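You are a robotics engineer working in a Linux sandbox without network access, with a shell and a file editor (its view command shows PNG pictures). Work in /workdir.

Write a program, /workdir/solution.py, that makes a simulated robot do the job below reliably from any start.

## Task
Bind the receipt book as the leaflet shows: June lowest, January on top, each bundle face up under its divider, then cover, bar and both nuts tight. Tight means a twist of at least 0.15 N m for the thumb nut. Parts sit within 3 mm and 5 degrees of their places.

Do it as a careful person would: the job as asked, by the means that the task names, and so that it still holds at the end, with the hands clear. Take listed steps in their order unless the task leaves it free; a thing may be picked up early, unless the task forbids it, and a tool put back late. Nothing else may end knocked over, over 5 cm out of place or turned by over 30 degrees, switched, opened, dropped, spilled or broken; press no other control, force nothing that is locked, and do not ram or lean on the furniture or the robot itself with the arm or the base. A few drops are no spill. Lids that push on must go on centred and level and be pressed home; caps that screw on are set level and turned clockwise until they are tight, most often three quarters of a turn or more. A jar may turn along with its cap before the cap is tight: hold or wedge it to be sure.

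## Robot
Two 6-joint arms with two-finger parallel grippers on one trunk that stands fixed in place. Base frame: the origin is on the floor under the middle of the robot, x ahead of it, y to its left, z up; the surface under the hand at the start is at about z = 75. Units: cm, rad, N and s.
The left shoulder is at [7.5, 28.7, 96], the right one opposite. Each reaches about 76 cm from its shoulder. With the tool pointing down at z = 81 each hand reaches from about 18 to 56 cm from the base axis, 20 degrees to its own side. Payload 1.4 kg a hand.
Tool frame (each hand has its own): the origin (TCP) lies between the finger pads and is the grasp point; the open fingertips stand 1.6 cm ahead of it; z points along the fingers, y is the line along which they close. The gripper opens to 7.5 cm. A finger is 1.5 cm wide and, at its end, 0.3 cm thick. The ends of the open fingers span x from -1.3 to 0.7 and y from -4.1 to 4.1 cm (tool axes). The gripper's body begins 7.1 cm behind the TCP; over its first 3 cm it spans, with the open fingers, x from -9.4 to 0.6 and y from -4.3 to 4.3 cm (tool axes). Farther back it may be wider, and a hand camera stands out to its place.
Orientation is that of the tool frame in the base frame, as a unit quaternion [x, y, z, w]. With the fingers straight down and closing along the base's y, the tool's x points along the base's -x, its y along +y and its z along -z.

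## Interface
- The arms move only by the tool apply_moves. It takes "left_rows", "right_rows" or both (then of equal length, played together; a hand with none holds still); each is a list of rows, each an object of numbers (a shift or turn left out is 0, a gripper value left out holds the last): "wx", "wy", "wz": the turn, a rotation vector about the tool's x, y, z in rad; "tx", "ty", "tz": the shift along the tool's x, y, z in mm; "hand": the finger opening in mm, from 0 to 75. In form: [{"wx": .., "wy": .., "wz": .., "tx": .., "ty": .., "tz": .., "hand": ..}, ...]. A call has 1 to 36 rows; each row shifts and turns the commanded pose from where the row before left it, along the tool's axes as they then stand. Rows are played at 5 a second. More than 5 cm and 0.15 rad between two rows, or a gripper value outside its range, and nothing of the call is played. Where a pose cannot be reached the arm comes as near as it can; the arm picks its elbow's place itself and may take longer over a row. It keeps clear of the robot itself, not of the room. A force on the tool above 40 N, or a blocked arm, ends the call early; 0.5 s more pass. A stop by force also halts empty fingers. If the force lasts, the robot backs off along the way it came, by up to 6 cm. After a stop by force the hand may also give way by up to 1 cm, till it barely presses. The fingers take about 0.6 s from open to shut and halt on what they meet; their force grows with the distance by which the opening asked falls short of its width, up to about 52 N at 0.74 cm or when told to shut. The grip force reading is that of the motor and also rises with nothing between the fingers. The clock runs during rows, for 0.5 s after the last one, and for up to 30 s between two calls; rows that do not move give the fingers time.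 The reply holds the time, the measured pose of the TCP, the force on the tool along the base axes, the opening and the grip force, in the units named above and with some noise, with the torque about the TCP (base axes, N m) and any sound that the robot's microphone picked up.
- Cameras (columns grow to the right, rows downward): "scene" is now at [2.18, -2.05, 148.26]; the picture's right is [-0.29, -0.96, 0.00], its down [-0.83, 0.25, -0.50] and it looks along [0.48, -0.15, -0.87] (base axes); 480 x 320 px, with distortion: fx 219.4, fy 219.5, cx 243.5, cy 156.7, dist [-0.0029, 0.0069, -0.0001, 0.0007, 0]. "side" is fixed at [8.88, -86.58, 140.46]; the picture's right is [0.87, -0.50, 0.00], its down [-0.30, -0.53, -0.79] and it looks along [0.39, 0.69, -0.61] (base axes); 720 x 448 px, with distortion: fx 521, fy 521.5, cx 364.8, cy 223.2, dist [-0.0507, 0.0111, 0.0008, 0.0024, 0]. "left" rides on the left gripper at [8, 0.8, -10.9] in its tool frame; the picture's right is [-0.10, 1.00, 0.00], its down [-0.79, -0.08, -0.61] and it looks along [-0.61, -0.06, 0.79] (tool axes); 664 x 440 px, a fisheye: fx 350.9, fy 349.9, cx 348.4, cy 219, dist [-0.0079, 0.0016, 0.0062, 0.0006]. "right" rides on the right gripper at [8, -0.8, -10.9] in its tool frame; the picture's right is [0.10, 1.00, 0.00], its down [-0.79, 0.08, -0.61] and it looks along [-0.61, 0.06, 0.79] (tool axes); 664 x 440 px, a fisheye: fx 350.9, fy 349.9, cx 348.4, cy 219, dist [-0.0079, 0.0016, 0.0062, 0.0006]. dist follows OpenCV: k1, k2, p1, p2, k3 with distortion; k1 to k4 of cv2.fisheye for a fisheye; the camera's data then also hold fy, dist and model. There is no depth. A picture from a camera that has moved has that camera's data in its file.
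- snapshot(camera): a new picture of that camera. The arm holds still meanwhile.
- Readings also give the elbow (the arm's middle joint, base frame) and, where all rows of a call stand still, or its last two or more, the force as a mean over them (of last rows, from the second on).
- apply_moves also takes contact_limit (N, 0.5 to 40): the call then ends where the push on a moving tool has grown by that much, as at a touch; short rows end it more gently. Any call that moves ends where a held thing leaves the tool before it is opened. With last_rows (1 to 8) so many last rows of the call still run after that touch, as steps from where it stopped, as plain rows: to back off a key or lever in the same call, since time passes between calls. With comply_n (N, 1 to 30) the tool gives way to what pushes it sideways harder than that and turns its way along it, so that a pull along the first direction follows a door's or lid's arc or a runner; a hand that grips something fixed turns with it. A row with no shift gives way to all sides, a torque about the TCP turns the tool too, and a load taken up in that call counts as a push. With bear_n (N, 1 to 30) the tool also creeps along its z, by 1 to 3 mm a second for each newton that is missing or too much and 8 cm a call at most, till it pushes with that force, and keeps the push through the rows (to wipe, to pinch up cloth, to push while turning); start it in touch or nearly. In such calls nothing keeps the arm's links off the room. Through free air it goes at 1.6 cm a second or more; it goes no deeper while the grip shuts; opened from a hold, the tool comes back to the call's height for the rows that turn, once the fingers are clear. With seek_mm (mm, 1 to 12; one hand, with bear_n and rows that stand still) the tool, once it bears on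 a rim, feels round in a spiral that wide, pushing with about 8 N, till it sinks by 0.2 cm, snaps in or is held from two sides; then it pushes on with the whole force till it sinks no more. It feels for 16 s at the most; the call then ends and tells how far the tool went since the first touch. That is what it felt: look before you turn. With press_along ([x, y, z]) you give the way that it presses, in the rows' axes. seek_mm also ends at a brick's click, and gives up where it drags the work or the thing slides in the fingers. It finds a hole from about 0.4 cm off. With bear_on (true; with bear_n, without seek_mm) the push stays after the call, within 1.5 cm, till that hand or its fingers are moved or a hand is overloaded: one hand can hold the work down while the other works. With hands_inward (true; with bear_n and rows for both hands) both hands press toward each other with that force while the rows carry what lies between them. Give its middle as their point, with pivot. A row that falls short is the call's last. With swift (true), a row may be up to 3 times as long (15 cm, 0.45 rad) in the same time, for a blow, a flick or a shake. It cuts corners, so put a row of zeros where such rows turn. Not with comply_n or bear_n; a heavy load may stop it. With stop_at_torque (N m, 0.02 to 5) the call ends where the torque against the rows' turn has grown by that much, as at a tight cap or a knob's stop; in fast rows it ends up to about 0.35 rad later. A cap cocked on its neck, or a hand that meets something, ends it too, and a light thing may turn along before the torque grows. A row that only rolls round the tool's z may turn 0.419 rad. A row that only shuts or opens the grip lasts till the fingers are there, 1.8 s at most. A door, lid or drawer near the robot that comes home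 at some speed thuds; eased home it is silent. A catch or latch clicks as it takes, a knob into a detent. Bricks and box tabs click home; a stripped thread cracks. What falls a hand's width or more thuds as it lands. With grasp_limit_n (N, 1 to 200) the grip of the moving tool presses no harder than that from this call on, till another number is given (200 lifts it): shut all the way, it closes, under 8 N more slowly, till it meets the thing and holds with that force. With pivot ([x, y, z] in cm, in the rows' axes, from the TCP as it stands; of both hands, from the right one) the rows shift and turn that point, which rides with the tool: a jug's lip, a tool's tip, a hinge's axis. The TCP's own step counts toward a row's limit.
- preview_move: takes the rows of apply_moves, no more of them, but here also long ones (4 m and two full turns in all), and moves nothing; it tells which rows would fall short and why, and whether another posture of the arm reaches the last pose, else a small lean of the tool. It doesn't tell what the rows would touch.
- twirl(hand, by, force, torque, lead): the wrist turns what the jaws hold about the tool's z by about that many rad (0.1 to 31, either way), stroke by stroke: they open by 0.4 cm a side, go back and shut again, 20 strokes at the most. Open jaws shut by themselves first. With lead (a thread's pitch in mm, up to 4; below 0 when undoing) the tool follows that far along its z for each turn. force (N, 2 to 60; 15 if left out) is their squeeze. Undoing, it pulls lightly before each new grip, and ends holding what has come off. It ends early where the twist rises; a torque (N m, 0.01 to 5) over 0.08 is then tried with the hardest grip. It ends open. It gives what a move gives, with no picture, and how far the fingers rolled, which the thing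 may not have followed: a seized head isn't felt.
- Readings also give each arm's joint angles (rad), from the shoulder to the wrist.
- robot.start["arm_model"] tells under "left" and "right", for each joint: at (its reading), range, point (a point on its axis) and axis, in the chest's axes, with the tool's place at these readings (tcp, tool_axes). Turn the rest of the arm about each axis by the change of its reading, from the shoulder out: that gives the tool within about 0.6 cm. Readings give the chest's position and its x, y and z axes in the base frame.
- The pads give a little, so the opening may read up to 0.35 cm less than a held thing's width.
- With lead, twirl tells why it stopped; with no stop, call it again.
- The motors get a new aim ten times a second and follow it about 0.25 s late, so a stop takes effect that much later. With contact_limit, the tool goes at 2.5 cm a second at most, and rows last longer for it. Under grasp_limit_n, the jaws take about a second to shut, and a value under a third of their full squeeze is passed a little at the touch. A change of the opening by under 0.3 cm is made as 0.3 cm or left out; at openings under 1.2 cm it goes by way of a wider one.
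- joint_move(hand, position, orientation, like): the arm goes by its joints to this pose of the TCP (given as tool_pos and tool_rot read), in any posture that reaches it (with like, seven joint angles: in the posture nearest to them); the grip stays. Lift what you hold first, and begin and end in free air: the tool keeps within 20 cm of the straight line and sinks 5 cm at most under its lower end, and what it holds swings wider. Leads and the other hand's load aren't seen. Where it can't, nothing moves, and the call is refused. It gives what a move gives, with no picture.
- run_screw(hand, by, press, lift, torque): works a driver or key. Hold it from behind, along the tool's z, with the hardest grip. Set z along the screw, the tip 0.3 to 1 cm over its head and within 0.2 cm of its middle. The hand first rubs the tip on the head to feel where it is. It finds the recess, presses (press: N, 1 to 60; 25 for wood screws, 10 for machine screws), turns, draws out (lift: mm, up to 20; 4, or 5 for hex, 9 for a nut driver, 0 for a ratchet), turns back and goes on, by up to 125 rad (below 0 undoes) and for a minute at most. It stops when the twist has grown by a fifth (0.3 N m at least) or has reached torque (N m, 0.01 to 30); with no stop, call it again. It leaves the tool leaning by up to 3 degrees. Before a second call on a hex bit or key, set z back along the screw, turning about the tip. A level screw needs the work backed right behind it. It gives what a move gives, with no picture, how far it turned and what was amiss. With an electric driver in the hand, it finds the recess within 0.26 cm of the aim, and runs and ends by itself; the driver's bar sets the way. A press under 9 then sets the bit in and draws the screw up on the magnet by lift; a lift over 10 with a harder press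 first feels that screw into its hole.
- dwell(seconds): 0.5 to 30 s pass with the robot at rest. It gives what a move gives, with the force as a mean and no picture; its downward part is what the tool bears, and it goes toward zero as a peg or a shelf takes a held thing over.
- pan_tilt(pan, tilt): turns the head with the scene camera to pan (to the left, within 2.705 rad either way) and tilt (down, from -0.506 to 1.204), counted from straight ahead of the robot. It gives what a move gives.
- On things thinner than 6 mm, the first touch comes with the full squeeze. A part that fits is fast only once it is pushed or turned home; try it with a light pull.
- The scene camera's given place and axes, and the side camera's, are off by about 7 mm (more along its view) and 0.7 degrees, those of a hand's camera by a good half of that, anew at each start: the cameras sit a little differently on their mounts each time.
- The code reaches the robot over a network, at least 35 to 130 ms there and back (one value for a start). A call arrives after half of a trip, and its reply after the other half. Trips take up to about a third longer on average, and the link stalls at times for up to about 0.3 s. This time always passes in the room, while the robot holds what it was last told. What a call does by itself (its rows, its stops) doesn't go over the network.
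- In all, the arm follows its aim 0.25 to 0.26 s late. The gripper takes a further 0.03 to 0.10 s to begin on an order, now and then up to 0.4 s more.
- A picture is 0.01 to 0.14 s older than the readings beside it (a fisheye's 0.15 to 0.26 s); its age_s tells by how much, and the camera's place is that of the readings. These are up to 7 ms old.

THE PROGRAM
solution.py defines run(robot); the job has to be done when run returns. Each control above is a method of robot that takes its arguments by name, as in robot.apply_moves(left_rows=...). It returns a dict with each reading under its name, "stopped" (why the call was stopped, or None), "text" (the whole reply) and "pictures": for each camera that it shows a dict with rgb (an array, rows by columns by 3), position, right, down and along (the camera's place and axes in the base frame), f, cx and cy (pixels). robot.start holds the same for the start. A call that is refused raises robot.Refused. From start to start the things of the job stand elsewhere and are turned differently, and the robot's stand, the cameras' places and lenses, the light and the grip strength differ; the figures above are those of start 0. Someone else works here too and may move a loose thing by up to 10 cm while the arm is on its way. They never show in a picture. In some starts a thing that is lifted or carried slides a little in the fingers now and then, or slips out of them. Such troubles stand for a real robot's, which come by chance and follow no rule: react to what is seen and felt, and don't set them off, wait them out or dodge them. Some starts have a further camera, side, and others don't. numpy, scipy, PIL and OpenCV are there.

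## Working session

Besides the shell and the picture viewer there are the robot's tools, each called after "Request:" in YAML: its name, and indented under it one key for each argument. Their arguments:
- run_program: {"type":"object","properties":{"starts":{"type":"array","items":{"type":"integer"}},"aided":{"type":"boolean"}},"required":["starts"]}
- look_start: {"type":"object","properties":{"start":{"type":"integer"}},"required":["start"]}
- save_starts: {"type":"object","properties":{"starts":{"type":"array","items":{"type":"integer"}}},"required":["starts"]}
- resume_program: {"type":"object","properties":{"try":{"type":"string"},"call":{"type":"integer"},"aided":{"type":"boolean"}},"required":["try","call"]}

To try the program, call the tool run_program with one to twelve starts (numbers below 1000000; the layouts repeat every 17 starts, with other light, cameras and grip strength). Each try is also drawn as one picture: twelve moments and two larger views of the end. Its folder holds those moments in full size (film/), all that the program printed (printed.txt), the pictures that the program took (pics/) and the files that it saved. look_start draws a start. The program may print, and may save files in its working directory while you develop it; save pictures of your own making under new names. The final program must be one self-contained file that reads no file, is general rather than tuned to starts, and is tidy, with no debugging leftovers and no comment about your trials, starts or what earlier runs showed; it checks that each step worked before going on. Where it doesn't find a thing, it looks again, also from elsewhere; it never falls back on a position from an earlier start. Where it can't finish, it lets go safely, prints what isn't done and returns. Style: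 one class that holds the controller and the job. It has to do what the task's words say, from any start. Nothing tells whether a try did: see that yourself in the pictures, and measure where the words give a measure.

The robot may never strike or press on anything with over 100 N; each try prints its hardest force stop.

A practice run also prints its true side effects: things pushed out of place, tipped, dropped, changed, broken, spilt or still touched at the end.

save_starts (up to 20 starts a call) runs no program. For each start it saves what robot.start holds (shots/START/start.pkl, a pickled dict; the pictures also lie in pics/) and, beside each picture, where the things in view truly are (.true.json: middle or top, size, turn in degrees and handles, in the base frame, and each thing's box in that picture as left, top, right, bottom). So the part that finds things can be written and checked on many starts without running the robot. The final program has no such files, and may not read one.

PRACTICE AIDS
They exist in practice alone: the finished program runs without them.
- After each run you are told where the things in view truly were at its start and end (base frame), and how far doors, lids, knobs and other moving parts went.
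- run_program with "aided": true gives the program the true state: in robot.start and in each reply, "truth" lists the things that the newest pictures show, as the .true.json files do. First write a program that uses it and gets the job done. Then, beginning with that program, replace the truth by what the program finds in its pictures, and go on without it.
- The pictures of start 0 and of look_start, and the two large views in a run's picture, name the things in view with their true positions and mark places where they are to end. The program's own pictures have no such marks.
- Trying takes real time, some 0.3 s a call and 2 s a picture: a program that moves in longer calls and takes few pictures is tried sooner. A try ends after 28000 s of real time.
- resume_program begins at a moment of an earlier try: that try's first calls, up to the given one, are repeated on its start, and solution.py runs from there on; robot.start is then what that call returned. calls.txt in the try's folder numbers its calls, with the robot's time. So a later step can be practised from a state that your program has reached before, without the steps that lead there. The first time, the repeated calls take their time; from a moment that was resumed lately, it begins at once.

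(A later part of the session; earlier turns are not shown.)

```bash
cd /workdir; sed -n 1,330p src/a_core.py
```

```text
"""Binds the receipt book: twelve sheets, cover and bar go onto the posts, then both nuts.

Poses are 4 x 4 matrices, lengths are in cm. A part's frame lies in the middle of its top face,
x along it, y toward its holes; a nut's lies in the middle of its head, z away from its collar.
The book's frame lies on the back board, under the stack's middle.
"""
from contextlib import suppress
from functools import lru_cache
from itertools import combinations, product, takewhile
from types import SimpleNamespace as Record

import cv2
import numpy as np
from numpy.linalg import inv, norm
from scipy.optimize import linear_sum_assignment
from scipy.spatial import ConvexHull
from scipy.spatial.transform import Rotation

MONTHS = ["June", "May", "April", "March", "February", "January"]
FACES = [f"{month} {kind}" for month in MONTHS for kind in ("bundle", "divider")] + ["cover"]
NUTS = ["far nut", "near nut"]
ORDER = FACES + ["bar"] + NUTS
COLOURS = {
    "June bundle": (181, 176, 214), "June divider": (128, 85, 157),
    "May bundle": (179, 205, 230), "May divider": (75, 116, 193),
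    "April bundle": (162, 188, 159), "April divider": (90, 168, 95),
    "March bundle": (231, 221, 163), "March divider": (246, 217, 69),
    "February bundle": (213, 182, 141), "February divider": (240, 144, 72),
    "January bundle": (214, 188, 188), "January divider": (238, 123, 156),
    "cover": (126, 62, 66), "board": (126, 62, 66), "bar": (200, 195, 187),
}
# The months' block letters: width against height, and strokes through points of a 5 by 9 grid.
LETTERS = {
    "A": (0.57, "08 20 48,16 36"), "B": (0.55, "04 34 42 41 30 00 08 38 47 45 34"),
    "E": (0.47, "40 00 08 48,04 44"), "F": (0.46, "40 00 08,04 44"), "J": (0.53, "40 47 38 18 07 05"),
    "M": (0.86, "08 00 10 28 30 40 48"), "N": (0.57, "08 00 48 40"), "P": (0.54, "08 00 30 41 43 34 04"),
    "R": (0.55, "08 00 30 41 43 34 04,34 45 48"), "U": (0.55, "00 07 18 38 47 40"), "Y": (0.52, "00 25 40,25 28"),
}
LABELS = {"board": (-5.0, 5.0, -2.7, 0.3), "cover": (-3.5, 3.5, -2.85, 0.65)}
SIZE = {"sheet": (13.2, 5.8, 0.5), "bundle": (13.2, 5.8, 0.9), "divider": (13.2, 5.8, 0.2),
        "cover": (13.6, 6.0, 0.4), "bar": (12.0, 1.8, 0.4), "board": (15.0, 6.6, 0.7),
        "nut": (2.48, 2.48, 1.0), "brass": (2.48, 2.48, 1.0), "barred": (13.6, 6.0, 0.4)}
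DESK, BOOK, TRAY, RISER = 75.0, 75.75, 75.8, 76.7
POSTS = np.array([[-4.0, 1.8], [4.0, 1.8]])
POST_HEIGHT, POST_RADIUS, HOLE_RADIUS = 8.6, 0.24, 0.35
FINGERTIP = 1.5
# The tool's height on its way over the trays, and over the posts.
LOW, CRUISE = 81.8, 87.3
GRIP_FORCE = {"bundle": 14, "divider": 10, "cover": 14, "bar": 20, "nut": 15}
LEANS = np.radians([12, 8, 16, 4, 20, 0, -5, 24, -10, 28, 32])
# Where round the measured place of the posts a part is tried, one after the other.
PECKS = [(0, 0), (-0.16, 0), (0.18, 0), (-0.3, 0), (-0.05, 0.16), (-0.05, -0.16), (0, 0), (-0.16, 0), (0.32, 0),
         (-0.22, 0.2), (0.18, -0.2), (0.18, 0.2), (-0.22, -0.2), (0, 0.32), (0, -0.32)]
# How far a fitted pose may stray from the expected one (shifts, then turns).
ROUGH = (0.7, 0.7, 0.4, 0.02, 0.02, 0.05)
HELD = (0.6, 0.25, 0.35, 0.05, 0.1, 0.04)
HELD_NUT = (0.12, 0.12, 0.25, 0.005, 0.005, 0.001)
AT_HEIGHT = (0.5, 0.5, 0.01, 0.005, 0.005, 0.001)
LOOSE = (0.7, 0.7, 0.6, 0.15, 0.12, 0.08)
JOINTS = [0, 1, 3, 4, 5, 6]
UP = np.array([0.0, 0.0, 1.0])

# An arm's errors: joint offsets, sag of shoulder and elbow, its own mount, its camera's mount.
ERROR_MEAN = np.r_[np.zeros(6), 0.005, 0.005, np.zeros(12)]
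ERROR_SPREAD = np.r_[[0.02] * 3, [0.06] * 3, 0.005, 0.005, [1.0] * 3, [0.015] * 3, [0.35] * 3, [0.006] * 3]
# How far each link trails its command, and the part of that which the readings miss (rad).
LAG = np.array([4.0, 2.5, 2.0, 2.0, 3.5, 4.0]) * 1e-3
PLAY = np.array([2.0, 0.0, 0.0, 0.0, 0.8, 0.8]) * 1e-3
# The joints' stiffness (N cm a rad).
STIFFNESS = np.array([9000, 10000, 7000, 1100, 1100, 900])
# The plate that carries the arms.
PLATE = np.array([(x, y, z) for x in (5.0, 15.5) for y in (-45.0, 45.0) for z in (80.0, 85.0)])


# ---------------------------------------------------------------- poses and kinematics

def pose_of(vector):
    """The pose with this shift and rotation vector; also for many at once."""
    vector = np.asarray(vector, float)
    pose = np.zeros(vector.shape[:-1] + (4, 4))
    turn = Rotation.from_rotvec(vector[..., 3:].reshape(-1, 3)).as_matrix()
    pose[..., :3, :3] = turn.reshape(vector.shape[:-1] + (3, 3))
    pose[..., :3, 3], pose[..., 3, 3] = vector[..., :3], 1
    return pose


def vector_of(pose):
    turn = Rotation.from_matrix(pose[..., :3, :3].reshape(-1, 3, 3)).as_rotvec()
    return np.concatenate([pose[..., :3, 3], turn.reshape(pose.shape[:-2] + (3,))], -1)


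def at(x=0.0, y=0.0, z=0.0, yaw=0.0):
    c, s = np.cos(yaw), np.sin(yaw)
    return np.array([[c, -s, 0, x], [s, c, 0, y], [0, 0, 1, z], [0, 0, 0, 1.0]])


def pitched(angle):
    return pose_of([0, 0, 0, 0, angle, 0])


def rolled(angle):
    return pose_of([0, 0, 0, angle, 0, 0])


def tool_at(x=0.0, y=0.0, z=0.0, yaw=0.0, lean=0.0, roll=0.0):
    """A tool pose with the fingers down, their tips leaning forward by lean."""
    tilt = np.eye(4)
    tilt[:3, :3] = Rotation.from_euler("YX", [np.pi - lean, roll]).as_matrix()
    return at(x, y, z, yaw) @ tilt


def carry(pose, points):
    return np.asarray(points) @ pose[:3, :3].T + pose[:3, 3]


def yaw_of(pose):
    return np.arctan2(-pose[0, 1], pose[1, 1])


def tilt_of(pose):
    return np.arccos(np.clip(pose[2, 2], -1, 1))


def lean_of(grip):
    return np.arctan2(-grip[2, 0], -grip[2, 2])


def apart(a, b):
    return norm(a[:2, 3] - b[:2, 3])


def level(pose, z=None):
    return at(pose[0, 3], pose[1, 3], pose[2, 3] if z is None else z, yaw_of(pose))


def between(a, b, share):
    pose = a @ pose_of(np.r_[0, 0, 0, share * vector_of(inv(a) @ b)[3:]])
    pose[:3, 3] = a[:3, 3] + share * (b[:3, 3] - a[:3, 3])
    return pose


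def frame(axes, position):
    pose = np.eye(4)
    pose[:3, :3], pose[:3, 3] = Rotation.from_matrix(np.transpose(axes)).as_matrix(), position
    return pose


def make_arm(start, side):
    model, chest = start["arm_model"][side], frame(start["chest axes"], start["chest position"])
    points = carry(chest, np.array(model["point"])[JOINTS])
    axes = np.array(model["axis"])[JOINTS] @ chest[:3, :3].T
    screws = np.zeros((6, 4, 4))
    for screw, point, axis in zip(screws, points, axes / norm(axes, axis=1)[:, None]):
        screw[:3, :3], screw[:3, 3] = np.cross(np.eye(3), axis), np.cross(point, axis)
    home, picture = chest @ frame(model["tool_axes"], model["tcp"]), start["pictures"][side]
    camera = frame([picture["right"], picture["down"], picture["along"]], picture["position"])
    angles = np.array(model["at"])[JOINTS]
    return Record(side=side, sign=1 if side == "left" else -1, screws=screws, home=home, zero=angles,
                  limits=np.array(model["range"])[JOINTS], base=at(*points[0]), mount=inv(home) @ camera,
                  errors=ERROR_MEAN.copy(), angles=angles, aim=angles, command=home,
                  lag=np.zeros(6), trim=np.array([-0.04, 0.0]), gap=7.5, holds=None, grip=None)


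def read_pose(arm, angles):
    """The tool's pose as the robot reckons it from its joints."""
    turn = (angles - arm.zero)[..., None, None]
    steps = np.eye(4) + np.sin(turn) * arm.screws + (1 - np.cos(turn)) * (arm.screws @ arm.screws)
    pose = arm.home
    for joint in range(5, -1, -1):
        pose = steps[..., joint, :, :] @ pose
    return pose


def true_pose(arm, angles, errors=None):
    """The tool's pose with the arm's errors taken into account."""
    errors = arm.errors if errors is None else errors
    forearm = angles[..., 1] + angles[..., 2]
    elbow_load = 5.1 * np.sin(forearm - 0.24) + 1.6 * np.sin(forearm + angles[..., 3])
    actual = angles + errors[..., :6]
    actual[..., 1] += errors[..., 6] * (elbow_load + 8.5 * np.sin(angles[..., 1]))
    actual[..., 2] += errors[..., 7] * elbow_load
    return arm.base @ pose_of(errors[..., 8:14]) @ inv(arm.base) @ read_pose(arm, actual)


def lead_for(arm, angles, force):
    """How far the joints' commands must lie beyond these angles for the tool to push with this force."""
    places = read_pose(arm, angles + 1e-4 * np.eye(7, 6, -1))[:, :3, 3]
    return (places[1:] - places[0]) / 1e-4 @ force / STIFFNESS


def camera_mount(arm, errors=None):
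    return arm.mount @ pose_of((arm.errors if errors is None else errors)[..., 14:])


def bearing(arm, pose):
    return np.arctan2(*(pose - arm.base)[1::-1, 3])


def solve_angles(arm, goal, angles=None, forward=true_pose, margin=0.05):
    """Joint angles within the limits that come nearest to the goal, and by how much they miss."""
    if angles is None:
        angles = np.array([bearing(arm, goal), 0.6, 1.6, 0.8, 1.57, -yaw_of(at(yaw=-bearing(arm, goal)) @ goal)])
    low, high = arm.limits[:, 0] + margin * np.array([1, 1, 10, 1, 1, 1]), arm.limits[:, 1] - margin
    scale = np.array([1, 1, 1, 20, 20, 20])
    for _ in range(25):
        misses = vector_of(inv(goal) @ forward(arm, angles + 1e-4 * np.eye(7, 6, -1))) * scale
        slope = (misses[1:] - misses[0]) / 1e-4
        step = -np.linalg.solve(slope @ slope.T + 0.1 * np.eye(6), slope @ misses[0])
        angles = np.clip(angles + step * 0.3 / max(0.3, abs(step).max()), low, high)
        if norm(misses[0]) < 0.02:
            break
    return angles, norm(misses[0])


def reaches(arm, *goals):
    """Whether the arm gets to all these poses with its camera clear of the robot's plate and its own foot."""
    for goal in goals:
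        angles, miss = solve_angles(arm, goal, margin=0.06)
        for camera, room in ((read_pose(arm, angles) @ arm.mount, 0.0), (goal @ arm.mount, 0.7)):
            over_plate = camera[0, 3] + room < 19.3 and camera[2, 3] + room < 86.9
            if miss > 0.02 or over_plate or apart(camera, arm.base) + room < 10:
                return False
    return True


def within_reach(arm, goal):
    """The goal, drawn toward the middle of the arm's workspace as far as that is needed."""
    middle = tool_at(34, 24 * arm.sign, goal[2, 3], lean=0.4)
    poses = (between(goal, middle, share) for share in np.linspace(0, 1, 21))
    return next((pose for pose in poses if reaches(arm, pose)), middle)


def turning_range(arm, nut, grip):
    """The widest stretch of turns about a nut's axis over which the arm keeps this grip with reach to spare."""
    stretches = [[]]
    for turn in 0.15 * np.arange(-10, 11):
        if reaches(arm, nut @ at(1.0, yaw=turn) @ grip):
            stretches[-1].append(turn)
        else:
            stretches.append([])
    widest = max(stretches, key=len) or [0.0]
    return widest[0], widest[-1]


def rows_between(a, b, limits=(4.8, 0.145)):
    whole = vector_of(inv(a) @ b)
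    count = int(max(norm(whole[:3]) / limits[0], norm(whole[3:]) / limits[1])) + 1
    poses = [between(a, b, k / count) for k in range(count + 1)]
    steps = [vector_of(inv(p) @ q) * [10, 10, 10, 1, 1, 1] for p, q in zip(poses, poses[1:])]
    return [dict(zip(("tx", "ty", "tz", "wx", "wy", "wz"), step.tolist())) for step in steps]


# ---------------------------------------------------------------- what things look like

def line(a, b, spacing=0.4):
    """Points along an edge, each followed by the edge's direction."""
    a, b = np.array(a, float), np.array(b, float)
    count = max(2, int(norm(b - a) / spacing))
    shares = (np.arange(count)[:, None] + 0.5) / count
    return np.c_[a + shares * (b - a), np.tile((b - a) / norm(b - a), (count, 1))]


def arc(x, y, z, radius, start=0.0, sweep=2 * np.pi, count=12):
    turn = start + sweep * (np.arange(count) + 0.5) / count
    c, s = np.cos(turn), np.sin(turn)
    return np.c_[x + radius * c, y + radius * s, z + 0 * c, np.sign(sweep) * np.c_[-s, c, 0 * c]]


def rectangle(x0, x1, y0, y1, z=0.0):
    ends = [(x0, y0, z), (x1, y0, z), (x1, y1, z), (x0, y1, z)]
    return [line(ends[i - 1], ends[i]) for i in range(4)]


def corners(kind):
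    length, width, height = SIZE[kind]
    middle = -0.6 if kind == "board" else 0.0
    return np.array([(middle + x * length / 2, y * width / 2, z)
                     for z in (0, -height) for x, y in ((-1, -1), (1, -1), (1, 1), (-1, 1))])


def nut_edges(eye):
    radius, front, rise = SIZE["nut"][0] / 2, np.arctan2(eye[1], eye[0]), eye[2] / norm(eye)
    way, flank = np.copysign(1, rise), radius * np.array([-np.sin(front), np.cos(front), 0])
    groups = [arc(0, 0, -0.62 * way, radius - 0.02, front - 1.2 * way, 2.4 * way, 10),
              np.vstack([line(k * (flank - 0.6 * UP), k * (flank + 0.6 * UP), 0.25) for k in (1, -1)])]
    if abs(rise) > 0.25:
        groups += [arc(0, 0, 0.6 * way, radius, front + (k + 0.5) * np.pi / 2, way * np.pi / 2, 8) for k in range(4)]
        groups += [arc(0, 0, 0.6 if rise > 0 else -1, 0.295, 0, -2 * way * np.pi)]
    else:
        groups += [arc(0, 0, 0.6 * way, radius, front + 1.2 * way, -2.4 * way, 10)]
    if rise < 0.25:
        groups += [arc(0, 0, -1, 0.7, 0, -2 * np.pi)]
    return [("side", group) for group in groups]


def edges(kind, eye):
    """The edges of a thing that show from the eye, in named groups, in the thing's frame."""
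    if kind == "fingers":
        inner = [(0.59, 0, 1.5), (-0.46, 0, 1.5), (-1.7, 0, 0.16), (-2.63, 0, -1.3), (-4.07, 0, -3.6)]
        outer = [(0.59, 0, 1.5), (0.59, 0.26, 1.5), (0.7, 0.67, -1.33), (0.76, 1.56, -3.6)]
        paths = [(np.array(path) + [0, 3.75, 0]) * [1, side, 1] for path in (inner, outer) for side in (1, -1)]
        return [("side", np.vstack([line(a, b, 0.2) for a, b in zip(path, path[1:])])) for path in paths]
    if kind == "nut":
        return nut_edges(eye)
    if kind == "posts":
        groups = []
        for x, y in POSTS:
            tip = np.array([x, y, POST_HEIGHT - POST_RADIUS])
            sight = (eye - tip) / norm(eye - tip)
            right = np.cross(UP, sight) / norm(sight[:2])
            plane = np.array([right, np.cross(sight, right), sight])
            cap = arc(0, 0, 0, POST_RADIUS, 0, np.pi, 8)
            a, b = tip + POST_RADIUS * right, tip - POST_RADIUS * right
            groups.append(("tip", np.vstack([np.c_[tip + cap[:, :3] @ plane, cap[:, 3:] @ plane],
                                             line(a - 1.2 * UP, a, 0.2), line(b, b - 1.2 * UP, 0.2)])))
            groups.append(("shank", np.vstack([line(a - 8 * UP, a - 1.4 * UP), line(b - 1.4 * UP, b - 8 * UP)])))
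        return groups
    if kind == "barred":
        cover, bar = edges("cover", UP), rectangle(-5.5, 3.5, 0.9, 2.7, SIZE["bar"][2])
        return cover[:3] + cover[-1:] + [("side", np.vstack(bar[1::2]))]
    box = corners(kind)
    (x0, y0, bottom), (x1, y1, _) = box.min(0), box.max(0)
    groups = [("side", side) for side in rectangle(x0, x1, y0, y1)]
    if kind != "sheet":
        groups += [("foot", foot[::2]) for foot in rectangle(x0, x1, y0, y1, bottom)
                   if np.cross(foot[0, 3:], UP) @ (eye - foot[0, :3]) * -bottom > 0.006 * eye @ eye]
    if kind != "board":
        groups += [("hole", arc(x, 0 if kind == "bar" else y, 0, HOLE_RADIUS, 0, -2 * np.pi)) for x, y in POSTS]
    if kind in LABELS:
        groups.append(("label", np.vstack(rectangle(*LABELS[kind]))))
```

```bash
cd /workdir; sed -n 330,610p src/a_core.py
```

```text
        groups.append(("label", np.vstack(rectangle(*LABELS[kind]))))
    return groups


@lru_cache(None)
def print_on(name):
    """Spots on a part's face, and how bright its print makes them."""
    if name in LABELS:
        x, y = np.mgrid[-6.3:6.4:0.3, -2.6:(0.7 if name == "cover" else 2.7):0.3].reshape(2, -1)
        x0, x1, y0, y1 = LABELS[name]
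        return np.c_[x, y, 0 * x], 1.0 * ((x0 < x) & (x < x1) & (y0 < y) & (y < y1))
    month, kind = name.split()
    letters, ink = [LETTERS[letter] for letter in month[:3].upper()], np.zeros((140, 240), np.float32)
    total = sum(width for width, _ in letters)
    left = 1.2 - total / 2
    for width, strokes in letters:
        for stroke in strokes.split(","):
            path = np.array([[int(digit) for digit in point] for point in stroke.split()])
            path = path * [(width - 0.26) / 4, 0.105] + [left + 0.13, 0.28]
            cv2.polylines(ink, [np.int32(100 * path)], False, 1.0, 19)
        left += width
    middle, height = (5.25, 1.56) if kind == "bundle" else (0.0, min(1.9, 3.5 / total))
    down, right = np.mgrid[3:140:7, 1:240:7].reshape(2, -1)
    spots = np.c_[middle + height * (70 - down) / 100, -0.8 + height * (120 - right) / 100, 0 * down]
    white = kind == "divider" and month not in ("February", "March")
    return spots, cv2.GaussianBlur(ink, (0, 0), 5)[down, right] * (1 if white else -1)


def gripper_hulls(gap):
    """The fingers and the gripper's body as convex bodies in the tool's frame."""
    finger = np.array([(0.6, 0, 1.5), (-0.5, 0, 1.5), (0.6, 0.3, 1.5), (-1.7, 0, 0.2),
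                       (-2.7, 0, -1.3), (0.7, 0, -1.3), (0.7, 0.7, -1.3)])
    root = np.r_[finger[4:], [(-6.5, 0, -7), (0.7, 0, -7), (0.7, 2.6, -5.1), (0.7, 2.6, -7)]]
    body = np.array([(x, y, z) for x, z in ((0.7, -6.2), (-7.6, -6.2), (-9.4, -7.1), (-9.4, -16), (0.7, -16))
                     for y in (-5.0, 5.0)])
    return [(hull + [0, gap / 2, 0]) * [1, side, 1] for hull in (finger, root) for side in (1, -1)] + [body]


@lru_cache(None)
def hand_points(gap):
    """Points of the hand and its camera in the tool's frame, closely set on their undersides."""
    hulls = gripper_hulls(gap) + [np.array(list(product((5, 11), (-3, 3), (-8.5, -13))))]
    undersides = [*product(range(-7, 1), range(-5, 6), [-6.2]), *product(range(5, 12), range(-3, 4), [-8.5])]
    return np.unique([(a + b) / 2 for hull in hulls for a, b in product(hull, hull)] + undersides, axis=0)


# ---------------------------------------------------------------- pictures

def make_view(picture):
    rgb = np.ascontiguousarray(picture["rgb"])
    return Record(rgb=rgb, clear=np.ones(rgb.shape[:2], np.uint8), fisheye=picture.get("model") == "fisheye",
                  focal=np.array([picture["f"], picture.get("fy", picture["f"])]),
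                  centre=np.array([picture["cx"], picture["cy"]]), dist=picture.get("dist", np.zeros(5)),
                  pose=frame([picture["right"], picture["down"], picture["along"]], picture["position"]))


def project(view, points):
    """The pixels of points given in the camera's frame."""
    flat, depth, k = points[..., :2], points[..., 2], view.dist
    radius = norm(flat, axis=-1) + 1e-9
    if view.fisheye:
        angle = np.arctan2(radius, depth)
        bent = angle * np.polyval([k[3], k[2], k[1], k[0], 1], angle ** 2)
    else:
        slope = radius / np.maximum(depth, radius / 3)
        bent = slope * np.polyval([k[1], k[0], 1], slope ** 2)
    return flat * (bent / radius)[..., None] * view.focal + view.centre


def sample(image, pixels, method=cv2.INTER_LINEAR):
    grid = np.asarray(pixels, np.float32)
    values = cv2.remap(image, grid.reshape(len(grid), -1, 2), None, method)
    return values.reshape(grid.shape[:-1] + image.shape[2:])


def without(view, hulls):
    """The view with all that lies behind these convex bodies (in the base frame) masked out."""
    rows, columns = view.clear.shape
    flat = (np.dstack(np.meshgrid(np.arange(0.5, columns, 2), np.arange(0.5, rows, 2))) - view.centre) / view.focal
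    radius = norm(flat, axis=2) + 1e-9
    rays = np.dstack([flat, radius / np.tan(radius) if view.fisheye else np.ones_like(radius)])
    hidden = np.zeros(radius.shape, bool)
    for hull in hulls:
        walls = ConvexHull(np.r_[[[0, 0, 0]], carry(inv(view.pose), hull)]).equations
        walls = walls[abs(walls[:, 3]) < 1e-6, :3]
        if len(walls):
            hidden |= (rays @ walls.T < 0).all(2)
    hidden = cv2.resize(hidden.astype(np.uint8), view.clear.shape[::-1], interpolation=cv2.INTER_NEAREST)
    clear = view.clear * (1 - cv2.dilate(hidden, np.ones((7, 7))))
    cv2.rectangle(clear, (0, 0), clear.shape[::-1], 0, 8)
    return Record(**{**vars(view), "clear": clear})


def values_at(view, pose, spots):
    pixels = project(view, carry(inv(view.pose) @ pose, spots))
    return sample(view.rgb, pixels).astype(float), sample(view.clear, pixels) > 0


def likeness(view, pose, name):
    """How well a face shows this part's print (up to 1; 0 if hidden), less a little for a wrong colour."""
    spots, bright = print_on(name)
    values, seen = values_at(view, pose, spots)
    grey, bright = values[seen].mean(1), bright[seen]
    printed = np.cov(grey, bright)[0, 1] / (bright.std() * np.hypot(grey.std(), 2) + 1e-6) if seen.mean() > 0.6 else 0.0
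    margin = ((-6, -5, 5, 6), (-2, -1, 0)) if name == "cover" else ((-6, -5, *range(-3, 4), 5, 6), (1.4, 1.9, 2.4))
    values, seen = values_at(view, pose, list(product(*margin, [0])))
    if not seen.any():
        return printed
    colour, known = chroma(np.median(values[seen], 0)), chroma(COLOURS[name])
    paleness = np.clip(colour @ known / (known @ known), 0.4, 1.5)
    return printed - 2.0 * norm(colour - paleness * known)


def chroma(rgb):
    logs = np.log(np.asarray(rgb) + 10.0)
    return logs - logs.mean(-1, keepdims=True)


def outline_scores(flat, clear, kind, turns, fine):
    """How well the thing's outline fits at each cell of a plan view, for each of the turns."""
    slope = (cv2.Sobel(flat, -1, 1, 0) + 1j * cv2.Sobel(flat, -1, 0, 1)) / 8
    energy = (abs(slope) ** 2).sum(2)
    field = (slope ** 2).sum(2) * clear / (energy + 20 + 0.3 * cv2.GaussianBlur(energy, (0, 0), 2))
    rim = int((SIZE[kind][0] / 2 + 1.8) * fine)
    for turn in turns:
        kernel = np.zeros((2 * rim + 1, 2 * rim + 1), complex)
        for name, group in edges(kind, UP):
            if name != "foot":
                cells = np.round(carry(at(yaw=turn), group[:, :3]) * fine).astype(int) + rim
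                normal = (group[:, 4] - 1j * group[:, 3]) * np.exp(1j * turn)
                np.add.at(kernel, (cells[:, 1], cells[:, 0]), normal ** 2 / len(group) ** 0.7)
        kernel /= abs(kernel).sum()
        score = cv2.filter2D(field.real.copy(), -1, kernel.real) + cv2.filter2D(field.imag.copy(), -1, kernel.imag)
        yield turn, score / np.maximum(cv2.filter2D(clear, -1, abs(kernel)), 0.7)


def brass_scores(flat, clear, fine):
    """How much more brassy than its surroundings a spot of a nut's size is at each cell of a plan view."""
    tint = chroma(flat) @ [0, 1, -1]
    spot, round_it = (cv2.GaussianBlur(tint * clear, (0, 0), size * fine)
                      / np.maximum(cv2.GaussianBlur(clear, (0, 0), size * fine), least)
                      for size, least in ((0.8, 0.95), (1.8, 0.2)))
    yield 0.0, 4 * (spot - round_it)


def detect(view, kind, around, span, turns, count):
    """The likeliest poses of the thing in the plane of around, within span of it."""
    fine, face = 6.0 if SIZE[kind][1] < 3 else 4.0, 0.6 if kind == "nut" else 0.0
    cells = int((span + SIZE[kind][0] / 2 + 1.8) * fine)
    steps = np.arange(-cells, cells + 1) / fine
    pixels = project(view, carry(inv(view.pose) @ around, np.dstack(np.meshgrid(steps, steps, [face]))))
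    flat = cv2.GaussianBlur(sample(cv2.GaussianBlur(view.rgb, (0, 0), 1.0), pixels).astype(np.float32), (0, 0), 0.6)
    clear = cv2.erode(sample(view.clear, pixels), np.ones((3, 3))).astype(np.float32)
    scores = brass_scores(flat, clear, fine) if kind == "brass" else outline_scores(flat, clear, kind, turns, fine)
    best, best_turn = np.zeros(clear.shape), np.zeros(clear.shape)
    for turn, score in scores:
        best_turn[score > best], best = turn, np.maximum(best, score)
    peaks = (best == cv2.dilate(best, np.ones((7, 7)))) & (best > 0.2)
    peaks &= np.maximum.outer(abs(steps), abs(steps)) <= span
    found = sorted(np.argwhere(peaks), key=lambda cell: -best[tuple(cell)])[:count]
    return [Record(pose=around @ at(steps[column], steps[row], 0, best_turn[row, column]), score=best[row, column])
            for row, column in found]


def fit(view, shape, pose, spread, radii=(6, 3, 2), prior=None):
    """Draws a pose onto the edges in the picture, held to the prior by spread (in its own axes).

    The result tells which share of each group of edges was seen and matched, and holds the
    picture's evidence alone as a linear term for the calibration.
    """
    image = cv2.GaussianBlur(view.rgb.astype(np.float32), (0, 0), 0.7)
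    prior = inv(view.pose) @ (pose if prior is None else prior)
    relative, bloom = inv(view.pose) @ pose, 0.0
    groups = edges(shape, inv(relative)[:3, 3]) if isinstance(shape, str) else shape
    model = np.vstack([group for _, group in groups])
    member = np.concatenate([[k] * len(group) for k, (_, group) in enumerate(groups)])
    points, stiffness = model[:, :3], 1 / np.r_[spread, 0.3]
    nudges = pose_of(1e-4 * np.eye(7, 6, -1))
    for radius in radii:
        pixels = project(view, carry(relative, points))
        along = project(view, carry(relative, points + 0.01 * model[:, 3:])) - pixels
        along /= norm(along, axis=1)[:, None] + 1e-12
        normal, offsets = along[:, ::-1] * [-1, 1], np.arange(-radius - 1, radius + 1.1, 0.5)
        rays = pixels[:, None] + offsets[:, None] * normal[:, None]
        seen = sample(view.clear, pixels) > 0
        profile = sum(sample(image, rays + k * along[:, None], cv2.INTER_CUBIC) for k in (-1, 0, 1)) / 3
        contrast = norm(profile[:, 2:] - profile[:, :-2], axis=2)
        before, here, after = contrast[:, :-2], contrast[:, 1:-1], contrast[:, 2:]
        peak = (here >= before) & (here > after) & (here > 4) & (sample(view.clear, rays[:, 2:-2]) > 0)
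        places = offsets[2:-2] + 0.25 * (before - after) / np.minimum(before - 2 * here + after, -1e-6) * peak
        merit = peak * seen[:, None] * here / (here + 8) * np.sqrt(here / (here.max(1, keepdims=True) + 1e-6))
        for width in radius * np.array([0.8, 0.5, 0.35, 0.3]):
            moved = relative @ nudges
            shifts = ((project(view, points @ moved[:, :3, :3].swapaxes(1, 2) + moved[:, None, :3, 3]) - pixels)
                      * normal).sum(2)
            gaps = shifts[0, :, None] + bloom - places
            weights = merit / (1 + (gaps / width) ** 2) ** 2
            chosen = np.arange(len(points)), weights.argmax(1)
            rows = np.c_[(shifts[1:] - shifts[0]).T / 1e-4, np.ones(len(points)), gaps[chosen]]
            rows *= (np.sqrt(weights[chosen]) / max(0.8, width))[:, None]
            drift = np.r_[vector_of(inv(prior) @ relative), bloom]
            system = np.r_[rows, np.c_[np.diag(stiffness), stiffness * drift]]
            step = -np.linalg.lstsq(system[:, :7], system[:, 7], rcond=None)[0]
            relative, bloom = relative @ pose_of(step[:6]), bloom + step[6]
    sideways = norm(sample(image, rays[:, 2:-2][chosen] + along) - sample(image, rays[:, 2:-2][chosen] - along), axis=1)
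    matched = seen & (merit[chosen] > 0.2) & (abs(gaps[chosen]) < 0.9) & (sideways < 1.2 * here[chosen])
    counted = np.array([(seen[member == k].mean(), matched[member == k].mean())
                        for k, (name, _) in enumerate(groups) if name not in ("foot", "shank")])
    system[:, 7] += system[:, :7] @ step
    evidence = np.linalg.qr(np.r_[system[:-7], system[-1:]][:, [6, 0, 1, 2, 3, 4, 5, 7]], mode="r")[1:7, 1:]
    return Record(pose=view.pose @ relative, relative=relative, evidence=evidence, matched=matched,
                  seen=counted[:, 0].mean(), quality=counted[:, 1].sum() / max(counted[:, 0].sum(), 1.0),
                  worst=min([hit / shown for shown, hit in counted if shown > 0.4], default=0.0),
                  pixels=pixels, vis=seen,  #D
                  strain=norm(stiffness[:6] * drift[:6]))


def grip_for(kind, lean, shift=0.0, yaw=0.0):
    """The tool's pose, in the thing's frame, that takes it by its edges."""
    depth = {"bundle": 0.8, "nut": 0.5}.get(kind, SIZE[kind][2] + 0.4)
    return at(yaw=yaw) @ tool_at(shift, 0, -depth, lean=lean) @ at(z=-FINGERTIP)


def middle_height(nut):
    """How far the middle of a nut in this pose lies above what it rests on."""
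    up, out = np.cos(tilt_of(nut)), np.sin(tilt_of(nut))
    return max(0.6 * abs(up) + 1.24 * out, up + 0.7 * out)


def pinches(nut):
    """Grips across the head of a fallen nut that keep the hand off what it lies on and off the risers."""
    tips = list(product((-0.5, 0.6), (-2.4, 2.4), [0]))
    hand = np.vstack(gripper_hulls(opening_for("nut"))[2:])
    for yaw, lean in product(np.radians(range(0, 360, 10)), np.radians(range(-175, 181, 5))):
        middle = tool_at(yaw=yaw, lean=lean)
        steep = -(nut @ middle)[2, 2]
        room = carry(nut @ middle, tips)[:, 2].min() - nut[2, 3] + middle_height(nut)
        if steep > 0.74 and room > 0:
            grip = middle @ at(z=min(0.4, (room + 0.1) / steep) - FINGERTIP)
            if carry(nut @ grip, hand)[:, 2].min() > RISER + 0.3:
                yield grip


def opening_for(kind):
    return min(7.5, SIZE[kind][1] + 1.8)


def facing(arm, kind, pose):
    """The pose; that of an upright nut, which may be held from any side, is turned to suit the arm."""
    return at(*pose[:3, 3], bearing(arm, pose)) if kind == "nut" and tilt_of(pose) < 0.1 else pose


def on_posts(thing, underside):
    """A thing's pose in the book's frame with its holes round the posts."""
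    x, y = {"bar": POSTS.mean(0), "near nut": POSTS[0], "far nut": POSTS[1]}.get(thing.name, (0, 0))
    return at(x, y, underside + SIZE[thing.kind][2])


def clear_of_posts(tool):
    """Whether the gripper's body stays above the posts' tips; the tool is given in the book's frame."""
    tips = carry(inv(tool), np.c_[POSTS, [POST_HEIGHT] * 2])
    return ((tips[:, 0] > 1.4) | (tips[:, 2] > -5.9)).all()


def clear_of_book(tool, room=0.7, gap=7.5):
    """Whether the open hand and its camera stay off the book; the tool is given in the book's frame."""
    points = carry(tool, hand_points(gap))
    return (abs(points - [-0.6, 0, 0]) > np.add([7.5, 3.3, POST_HEIGHT + 0.5], room)).any(1).all()


def in_the_way(spot, kind, thing):
    """Whether the thing lies where a part of this kind would come to lie on the spot."""
    if thing.pose is None:
        return False
    outline = carry(inv(spot) @ thing.pose, corners(thing.kind))[:, :2]
    room = np.array(SIZE[kind][:2]) / 2 + 1.2
    return ((outline.min(0) < room) & (outline.max(0) > -room)).all()
```

```bash
cd /workdir; cp -r src bak/src_ctx9_0; ls runs | tail -14; cat tools/ev.py tools/drops.py; cat src/m_drop.py src/dev.py src/hooks.py
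```

```text
023_start3
023_start5
024_start0
024_start103
024_start105
024_start107
024_start11
024_start110
024_start13
024_start16
024_start2
024_start43
024_start46
024_start58
import sys; sys.path.insert(0,'/workdir/tools')
from replay import *
G=code(); globals().update({k:v for k,v in G.items() if not k.startswith('__') and k not in('log','run')})
def events(run):
    F=Fake('/workdir/runs/'+run); EV=pickle.load(open(F.run+'/ev.pkl','rb'))
    for e in EV:
        if 'pose' in e:
            i=max(k for k in F.files if k<e['n']); (c,p),=F.rec[i][2]['pictures'].items()
            v=make_view(dict(p,rgb=cv2.imread(F.files[i])[...,::-1].copy())); v.pose=e['pose']; e['file']=F.files[i]
            e['view']=without(v,[carry(e['tool'],h) for h in gripper_hulls(e['gap'])]+[PLATE])
        yield e
import re
_F={}
def view_at(run,n):
    """view of the last snapshot at or before call n"""
    if run not in _F:
        F=Fake('/workdir/runs/'+run); _F[run]=F,pickle.load(open(sorted(glob.glob(F.run+'/state/*'))[-1],'rb'))
    F,st=_F[run]; i=max(k for k in F.files if k<n); (c,p),=F.rec[i][2]['pictures'].items(); arm=st['arms'][c=='right']; e=F.rec[i-1][2]
    a=np.array(e[c+'_joint angles'])[JOINTS]; P=read_pose(arm,a); P[:3,3]=e[c+'_tool_pos']; a=solve_angles(arm,P,a,read_pose,-.01)[0]
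    v=make_view(dict(p,rgb=cv2.imread(F.files[i])[...,::-1].copy())); T=true_pose(arm,a); v.pose=T@camera_mount(arm); v.tool=T; v.arm=arm; v.angles=a; v.truth=conv(F.rec[i][2].get('truth',[])); v.gap=e[c+'_finger_gap']
    return without(v,[carry(T,h) for h in gripper_hulls(v.gap)]+[PLATE])
def lines(run,pat): return [(int(re.match(r'\[(\d+)',l).group(1)),l.strip()) for l in open('/workdir/runs/%s/log.txt'%run) if re.search(pat,l) and l[0]=='[']
from ev import *
for r in sorted(glob.glob('/workdir/runs/%s_*'%sys.argv[1])):
    run=os.path.basename(r); B=conv(Fake(r).start['truth'])['board']; cur=None
    for n,l in lines(run,r'DROP|TROUBLE|threaded|FAILED|felt|tip q|END|== |force')+[(0,'END')]:
        if cur and re.search('DROP|threaded|FAILED|tip q|END',l): print(cur,'FAIL '+l.split('FAILED')[1][-22:] if 'FAILED' in l else ''); cur=None
        if 'DROP' in l:
            q=eval(l.split('true ')[1]); nm=l.split()[3:5]
            cur='%s:%d %s %s '%(run[9:],n,nm[0][:3]+nm[1][:1],'(%.0f %.1f %.1f) y%.0f t%.0f'%(*carry(inv(B),q[0][0])[:2],q[0][0][2],q[0][1]+90,q[0][2]) if q else '?')
        elif cur and 'TROUBLE' in l and 'injected' not in l: cur+='M' if 'missed' in l else 'L' if 'left the tool' in l or 'slipped' in l else 'S' if 'stopped' in l else 'B' if 'met some' in l else 'T'
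        elif cur and 'felt' in l: cur+='f'
        elif cur and '== ' in l: cur+='D' if 'slide' in l else 'F' if 'flip' in l else 'r' if 'relay' in l else 'u' if '== right' in l else '.'
def main(W):
    rng = np.random.default_rng(int(1000 * sum(W.start['left_force'] + W.start['right_tool_pos']) ** 2) % 100000 + SEED)
    s = Binder(W); todo = set()
    move, travel = Binder.move, Binder.travel
    def travel2(s, arm, goal):
        s.drop = arm.holds is not None and arm.holds.name in todo and apart(s.tool(arm), goal) > 6
        travel(s, arm, goal)
    def move2(s, arm, *goals, **k):
        if not getattr(s, 'drop', False): return move(s, arm, *goals, **k)
        s.drop = False; t = arm.holds; todo.discard(t.name)
        rows = s.rows_to(arm, goals); n = int(rng.integers(2, len(rows) - 1))
        P = s.cmd0; near = []; off = s.tool(arm) @ inv(read_pose(arm, arm.angles))
        for i, r in enumerate(rows[:-2]):
            P = P @ pose_of([r.get(a, 0) / 10 for a in ('tx', 'ty', 'tz')] + [r.get(a, 0) for a in ('wx', 'wy', 'wz')])
            if 3 < abs((inv(s.things['board'].pose) @ off @ P)[1, 3]) < 11.5 and i > 1: near.append(i + 1)
        if near and rng.random() < .55: n = int(rng.choice(near))
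        rows = rows[:n + 2]
        rows[n - 1]['hand'] = 10 * SIZE[t.kind][1] + 9
        s.play(arm, rows, False)
        arm.command = s.cmd0
        for r in rows: arm.command = arm.command @ pose_of([r.get(a, 0) / 10 for a in ('tx', 'ty', 'tz')] + [r.get(a, 0) for a in ('wx', 'wy', 'wz')])
        arm.aim = solve_angles(arm, arm.command, arm.angles, read_pose, 0)[0] - arm.lag
        s.look(arm); log('DROP', t.name, n, 'hand', (inv(s.things['board'].pose) @ s.tool(arm))[:3, 3], 'true', raw(t.name))
        raise RuntimeError('injected')
    def move3(s, arm, *goals, **k):
        s.cmd0 = arm.command
        return move2(s, arm, *goals, **k)
    Binder.move, Binder.travel = move3, travel2
    s.survey()
    todo.update(n for n in ORDER if rng.random() < (0.3 if n in FACES[:-1] else 0.7)); log('todo', todo)
    fails = 0
    Binder.tighten = lambda s, nut: s.let_go()
    for name in ORDER[:-1]:
        if fails and name not in FACES or fails > 1 or W.t > 1900: break
        try:
            s.add(name); s.done.append(name)
        except (RuntimeError, LookupError) as e:
            log('FAILED', name, e); fails += 1; s.let_go()
    log('END')
def raw(name):
    key = name.split()[-1]; col = [c for c, m in COL.items() if m in name]
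    return [(q['centre'], q['yaw'], q['tilt']) for q in W.rec[-1][2].get('truth', []) if key in q['name'] and (not col or col[0] in q['name'])]
SEED = 0


# ======================= development wrapper =======================
import pickle, os, sys, traceback, time
np.set_printoptions(linewidth=200, suppress=True, precision=2)
COL = dict(purple='June', blue='May', green='April', yellow='March', orange='February', pink='January')
def conv(ts):
    out = {}
    for t in ts:
        n = t['name']; k = [k for k in ('bundle', 'divider', 'cover', 'bar', 'board', 'nut') if k in n]
        if not k or 'centre' not in t: continue
        k = k[0]; name = (COL[n.split()[0]] + ' ' + k) if k in ('bundle', 'divider') else k
        P = at(t['centre'][0], t['centre'][1], 75.7 if k == 'board' else t['foot_top_z'][1], np.radians(t.get('yaw', -90) + 90))
        out[name] = P @ at(0.6 if k == 'divider' else 0.55) if k in ('divider', 'board') else P @ at(z=-.6 * (k == 'nut'))
    return out
LOG = None; EV = []
def log(*a):
    global LOG
    if LOG is None: LOG = open('log.txt', 'w')
    print('[%d %.0f]' % (W.n, W.t), *a, file=LOG, flush=True)
class Wrap:
    def __init__(s, r):
        s.r = r; s.start = r.start; s.Refused = r.Refused; s.n = 0; s.t = 0; s.rec = []; s.truth = conv(r.start.get('truth', [])); s.last = r.start
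    def __getattr__(s, k):
        f = getattr(s.r, k)
        def call(**kw):
            if s.t > 2700: raise SystemError('watchdog')
            d = f(**kw); s.n += 1; s.t = d.get('time_s', s.t); s.truth.update(conv(d.get('truth', [])))
            e = {a: b for a, b in d.items() if a not in ('pictures', 'text') and (a != 'truth' or k == 'snapshot')}
            if k != 'apply_moves' or d['stopped']: e['text'] = d['text'][:1500]
            e['pictures'] = {c: {a: b for a, b in p.items() if a != 'rgb'} for c, p in d.get('pictures', {}).items()}
            s.rec.append((k, kw, e))
            if 'left_tool_pos' in d: s.last = d
            odd = [(a, d[a]) for a in d if a not in s.start and a not in ('truth', 'every row is in reach', 'taken') and 'mean' not in a and 'allow a turn' not in a]
            if d.get('stopped') or odd: log('  !', k, d.get('stopped'), str(odd)[:300])
            return d
        return call
def err(name, P):
    if name not in W.truth: return ''
    v = vector_of(inv(W.truth[name]) @ P); return 'err ' + show(v)
def show(v):
    v = vector_of(v) if np.ndim(v) == 2 else v
    return '%.1f,%.1f,%.1fmm %.1f,%.1f,%.1fdeg' % (*(v[:3] * 10), *np.degrees(v[3:]))
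def hook(name, after=None, before=None):
    f = getattr(Binder, name)
    def g(s, *a, **k):
        if before: before(s, *a, **k)
        r = f(s, *a, **k)
        if after: after(s, r, *a, **k)
        return r
    setattr(Binder, name, g)
def checkpoint(s, tag):
    os.makedirs('state', exist_ok=True)
    pickle.dump({k: v for k, v in vars(s).items() if k not in ('robot', 'views')}, open('state/%04d_%s.pkl' % (W.n, tag.replace(' ', '_')), 'wb'))
def surveyed(s, r):
    for a in s.arms: log(a.side, 'errors/spread', (a.errors - ERROR_MEAN) / ERROR_SPREAD)
    log('missing', [n for n in ORDER if n not in s.things])
    if 'board' in W.truth:
        G = W.truth['board'] @ inv(s.things['board'].pose)
        log('gauge', err('board', s.things['board'].pose), 'wrong', [(n, err(n, G @ t.pose)) for n, t in s.things.items() if n in W.truth and t.pose is not None and apart(G @ t.pose, W.truth[n]) > .4])
    checkpoint(s, 'survey')
hook('survey', surveyed)
def resumed(W, f):
    b = Binder.__new__(Binder); vars(b).update(pickle.load(open(f, 'rb'))); b.robot = W; return b
def run(robot):
    global W
    W = Wrap(robot)
    try:
        main(W)
    except Exception:
        log(traceback.format_exc()); print(traceback.format_exc().splitlines()[-1])
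    pickle.dump(EV, open('ev.pkl', 'wb'))
    pickle.dump(({k: ({c: {a: b for a, b in p.items() if a != 'rgb'} for c, p in v.items()} if k == 'pictures' else v) for k, v in robot.start.items()}, W.rec), open('rec.pkl', 'wb'))
def _book(s, r, arm, view):
    if r:
        f, p = s.dbg; log('   book', arm.side, 'top q %.2f w %.2f posts q %.2f w %.2f' % (f.quality, f.worst, p.quality, p.worst), 'top-in-book', show(inv(p.pose) @ f.pose), '|', show(p.pose))
        EV.append(dict(ev='book', n=W.n, pose=view.pose, book=p.pose, top=f.pose, tool=s.tool(arm), gap=arm.gap, side=arm.side, stack=[t.name for t in s.stack], truth=dict(W.truth)))
    else: log('   book NOT SEEN')
hook('see_book', _book)
hook('inspect', lambda s, r, arm, t, *g: log('   inspect', r, show(inv(s.was) @ t.pose), *(('q %.2f tilt %.0f z %.2f' % (s.dbg.quality, np.degrees(tilt_of(t.pose)), t.pose[2, 3]), rawnut()) if r and t.kind == 'nut' else ())), lambda s, arm, t, *g: setattr(s, 'was', t.pose))
hook('shut', lambda s, r, arm, f: log('   shut', arm.gap, W.last[arm.side + '_grasp_force']))
hook('pick', None, lambda s, arm, t, g: setattr(s, 'g0', g))
def rawnut(): return [(q['centre'], q['yaw'], q['tilt']) for q in W.rec[-1][2].get('truth', []) if 'nut' in q['name']]
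def _held(s, view, arm, *a, **k):
    log('   held', show(s.g0 @ inv(arm.grip)), 'gap', arm.gap, 'q %.2f w %.2f' % (s.dbg.quality, s.dbg.worst))
    EV.append(dict(ev='held', n=W.n, pose=view.pose, name=arm.holds.name, tool=s.tool(arm), grip=arm.grip, g0=s.g0, gap=arm.gap, side=arm.side, truth=dict(W.truth)))
hook('look_at_held', _held)
hook('search', lambda s, r, t, *a: log('   searched', t.name, show(t.pose)))
hook('add', None, lambda s, n: checkpoint(s, n))
def _note(s, arm, tag, x=0, y=0):
    t = arm.holds; seat = on_posts(t, POST_HEIGHT)
    est = inv(s.things['board'].pose @ seat) @ s.tool(arm) @ inv(arm.grip); tr = ''
    if tag == 'hover' and W.truth:
        v = s.look(arm); k = 'nut' if t.kind == 'nut' else t.name
        if k in W.truth: tr = 'true ' + show(inv(W.truth['board'] @ seat) @ W.truth[k])
        EV.append(dict(ev='hover', n=W.n, pose=v.pose, name=t.name, tool=s.tool(arm), grip=arm.grip, gap=arm.gap, side=arm.side, est=est, truth=dict(W.truth)))
    else: EV.append(dict(ev=tag, n=W.n, name=t.name, est=est))
    log('   ' + tag, '(%.2f %.2f)' % (x, y), show(est), 'F', arm.force, tr)
Binder.note = _note
def _note2(s, arm, nut, grip, tag):
    raw = ''
    s.count = getattr(s, 'count', 0) + (tag == 'turned')
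    if tag == 'turned' and W.truth and (s.count % 3 == 1 or W.last.get('stopped') or s.done[-1:] == ['near nut']):
        W.snapshot(camera=arm.side)
        raw = [(q['centre'], q['yaw'], q['tilt']) for q in W.rec[-1][2].get('truth', []) if 'nut' in q['name'] or 'bar' in q['name']]
    log('   ' + tag, show(inv(nut.pose) @ s.tool(arm) @ inv(grip)), arm.force, arm.torque, arm.gap, raw)
Binder.note2 = _note2
hook('tighten', None, lambda s, n, **k: checkpoint(s, 'tighten'))
```

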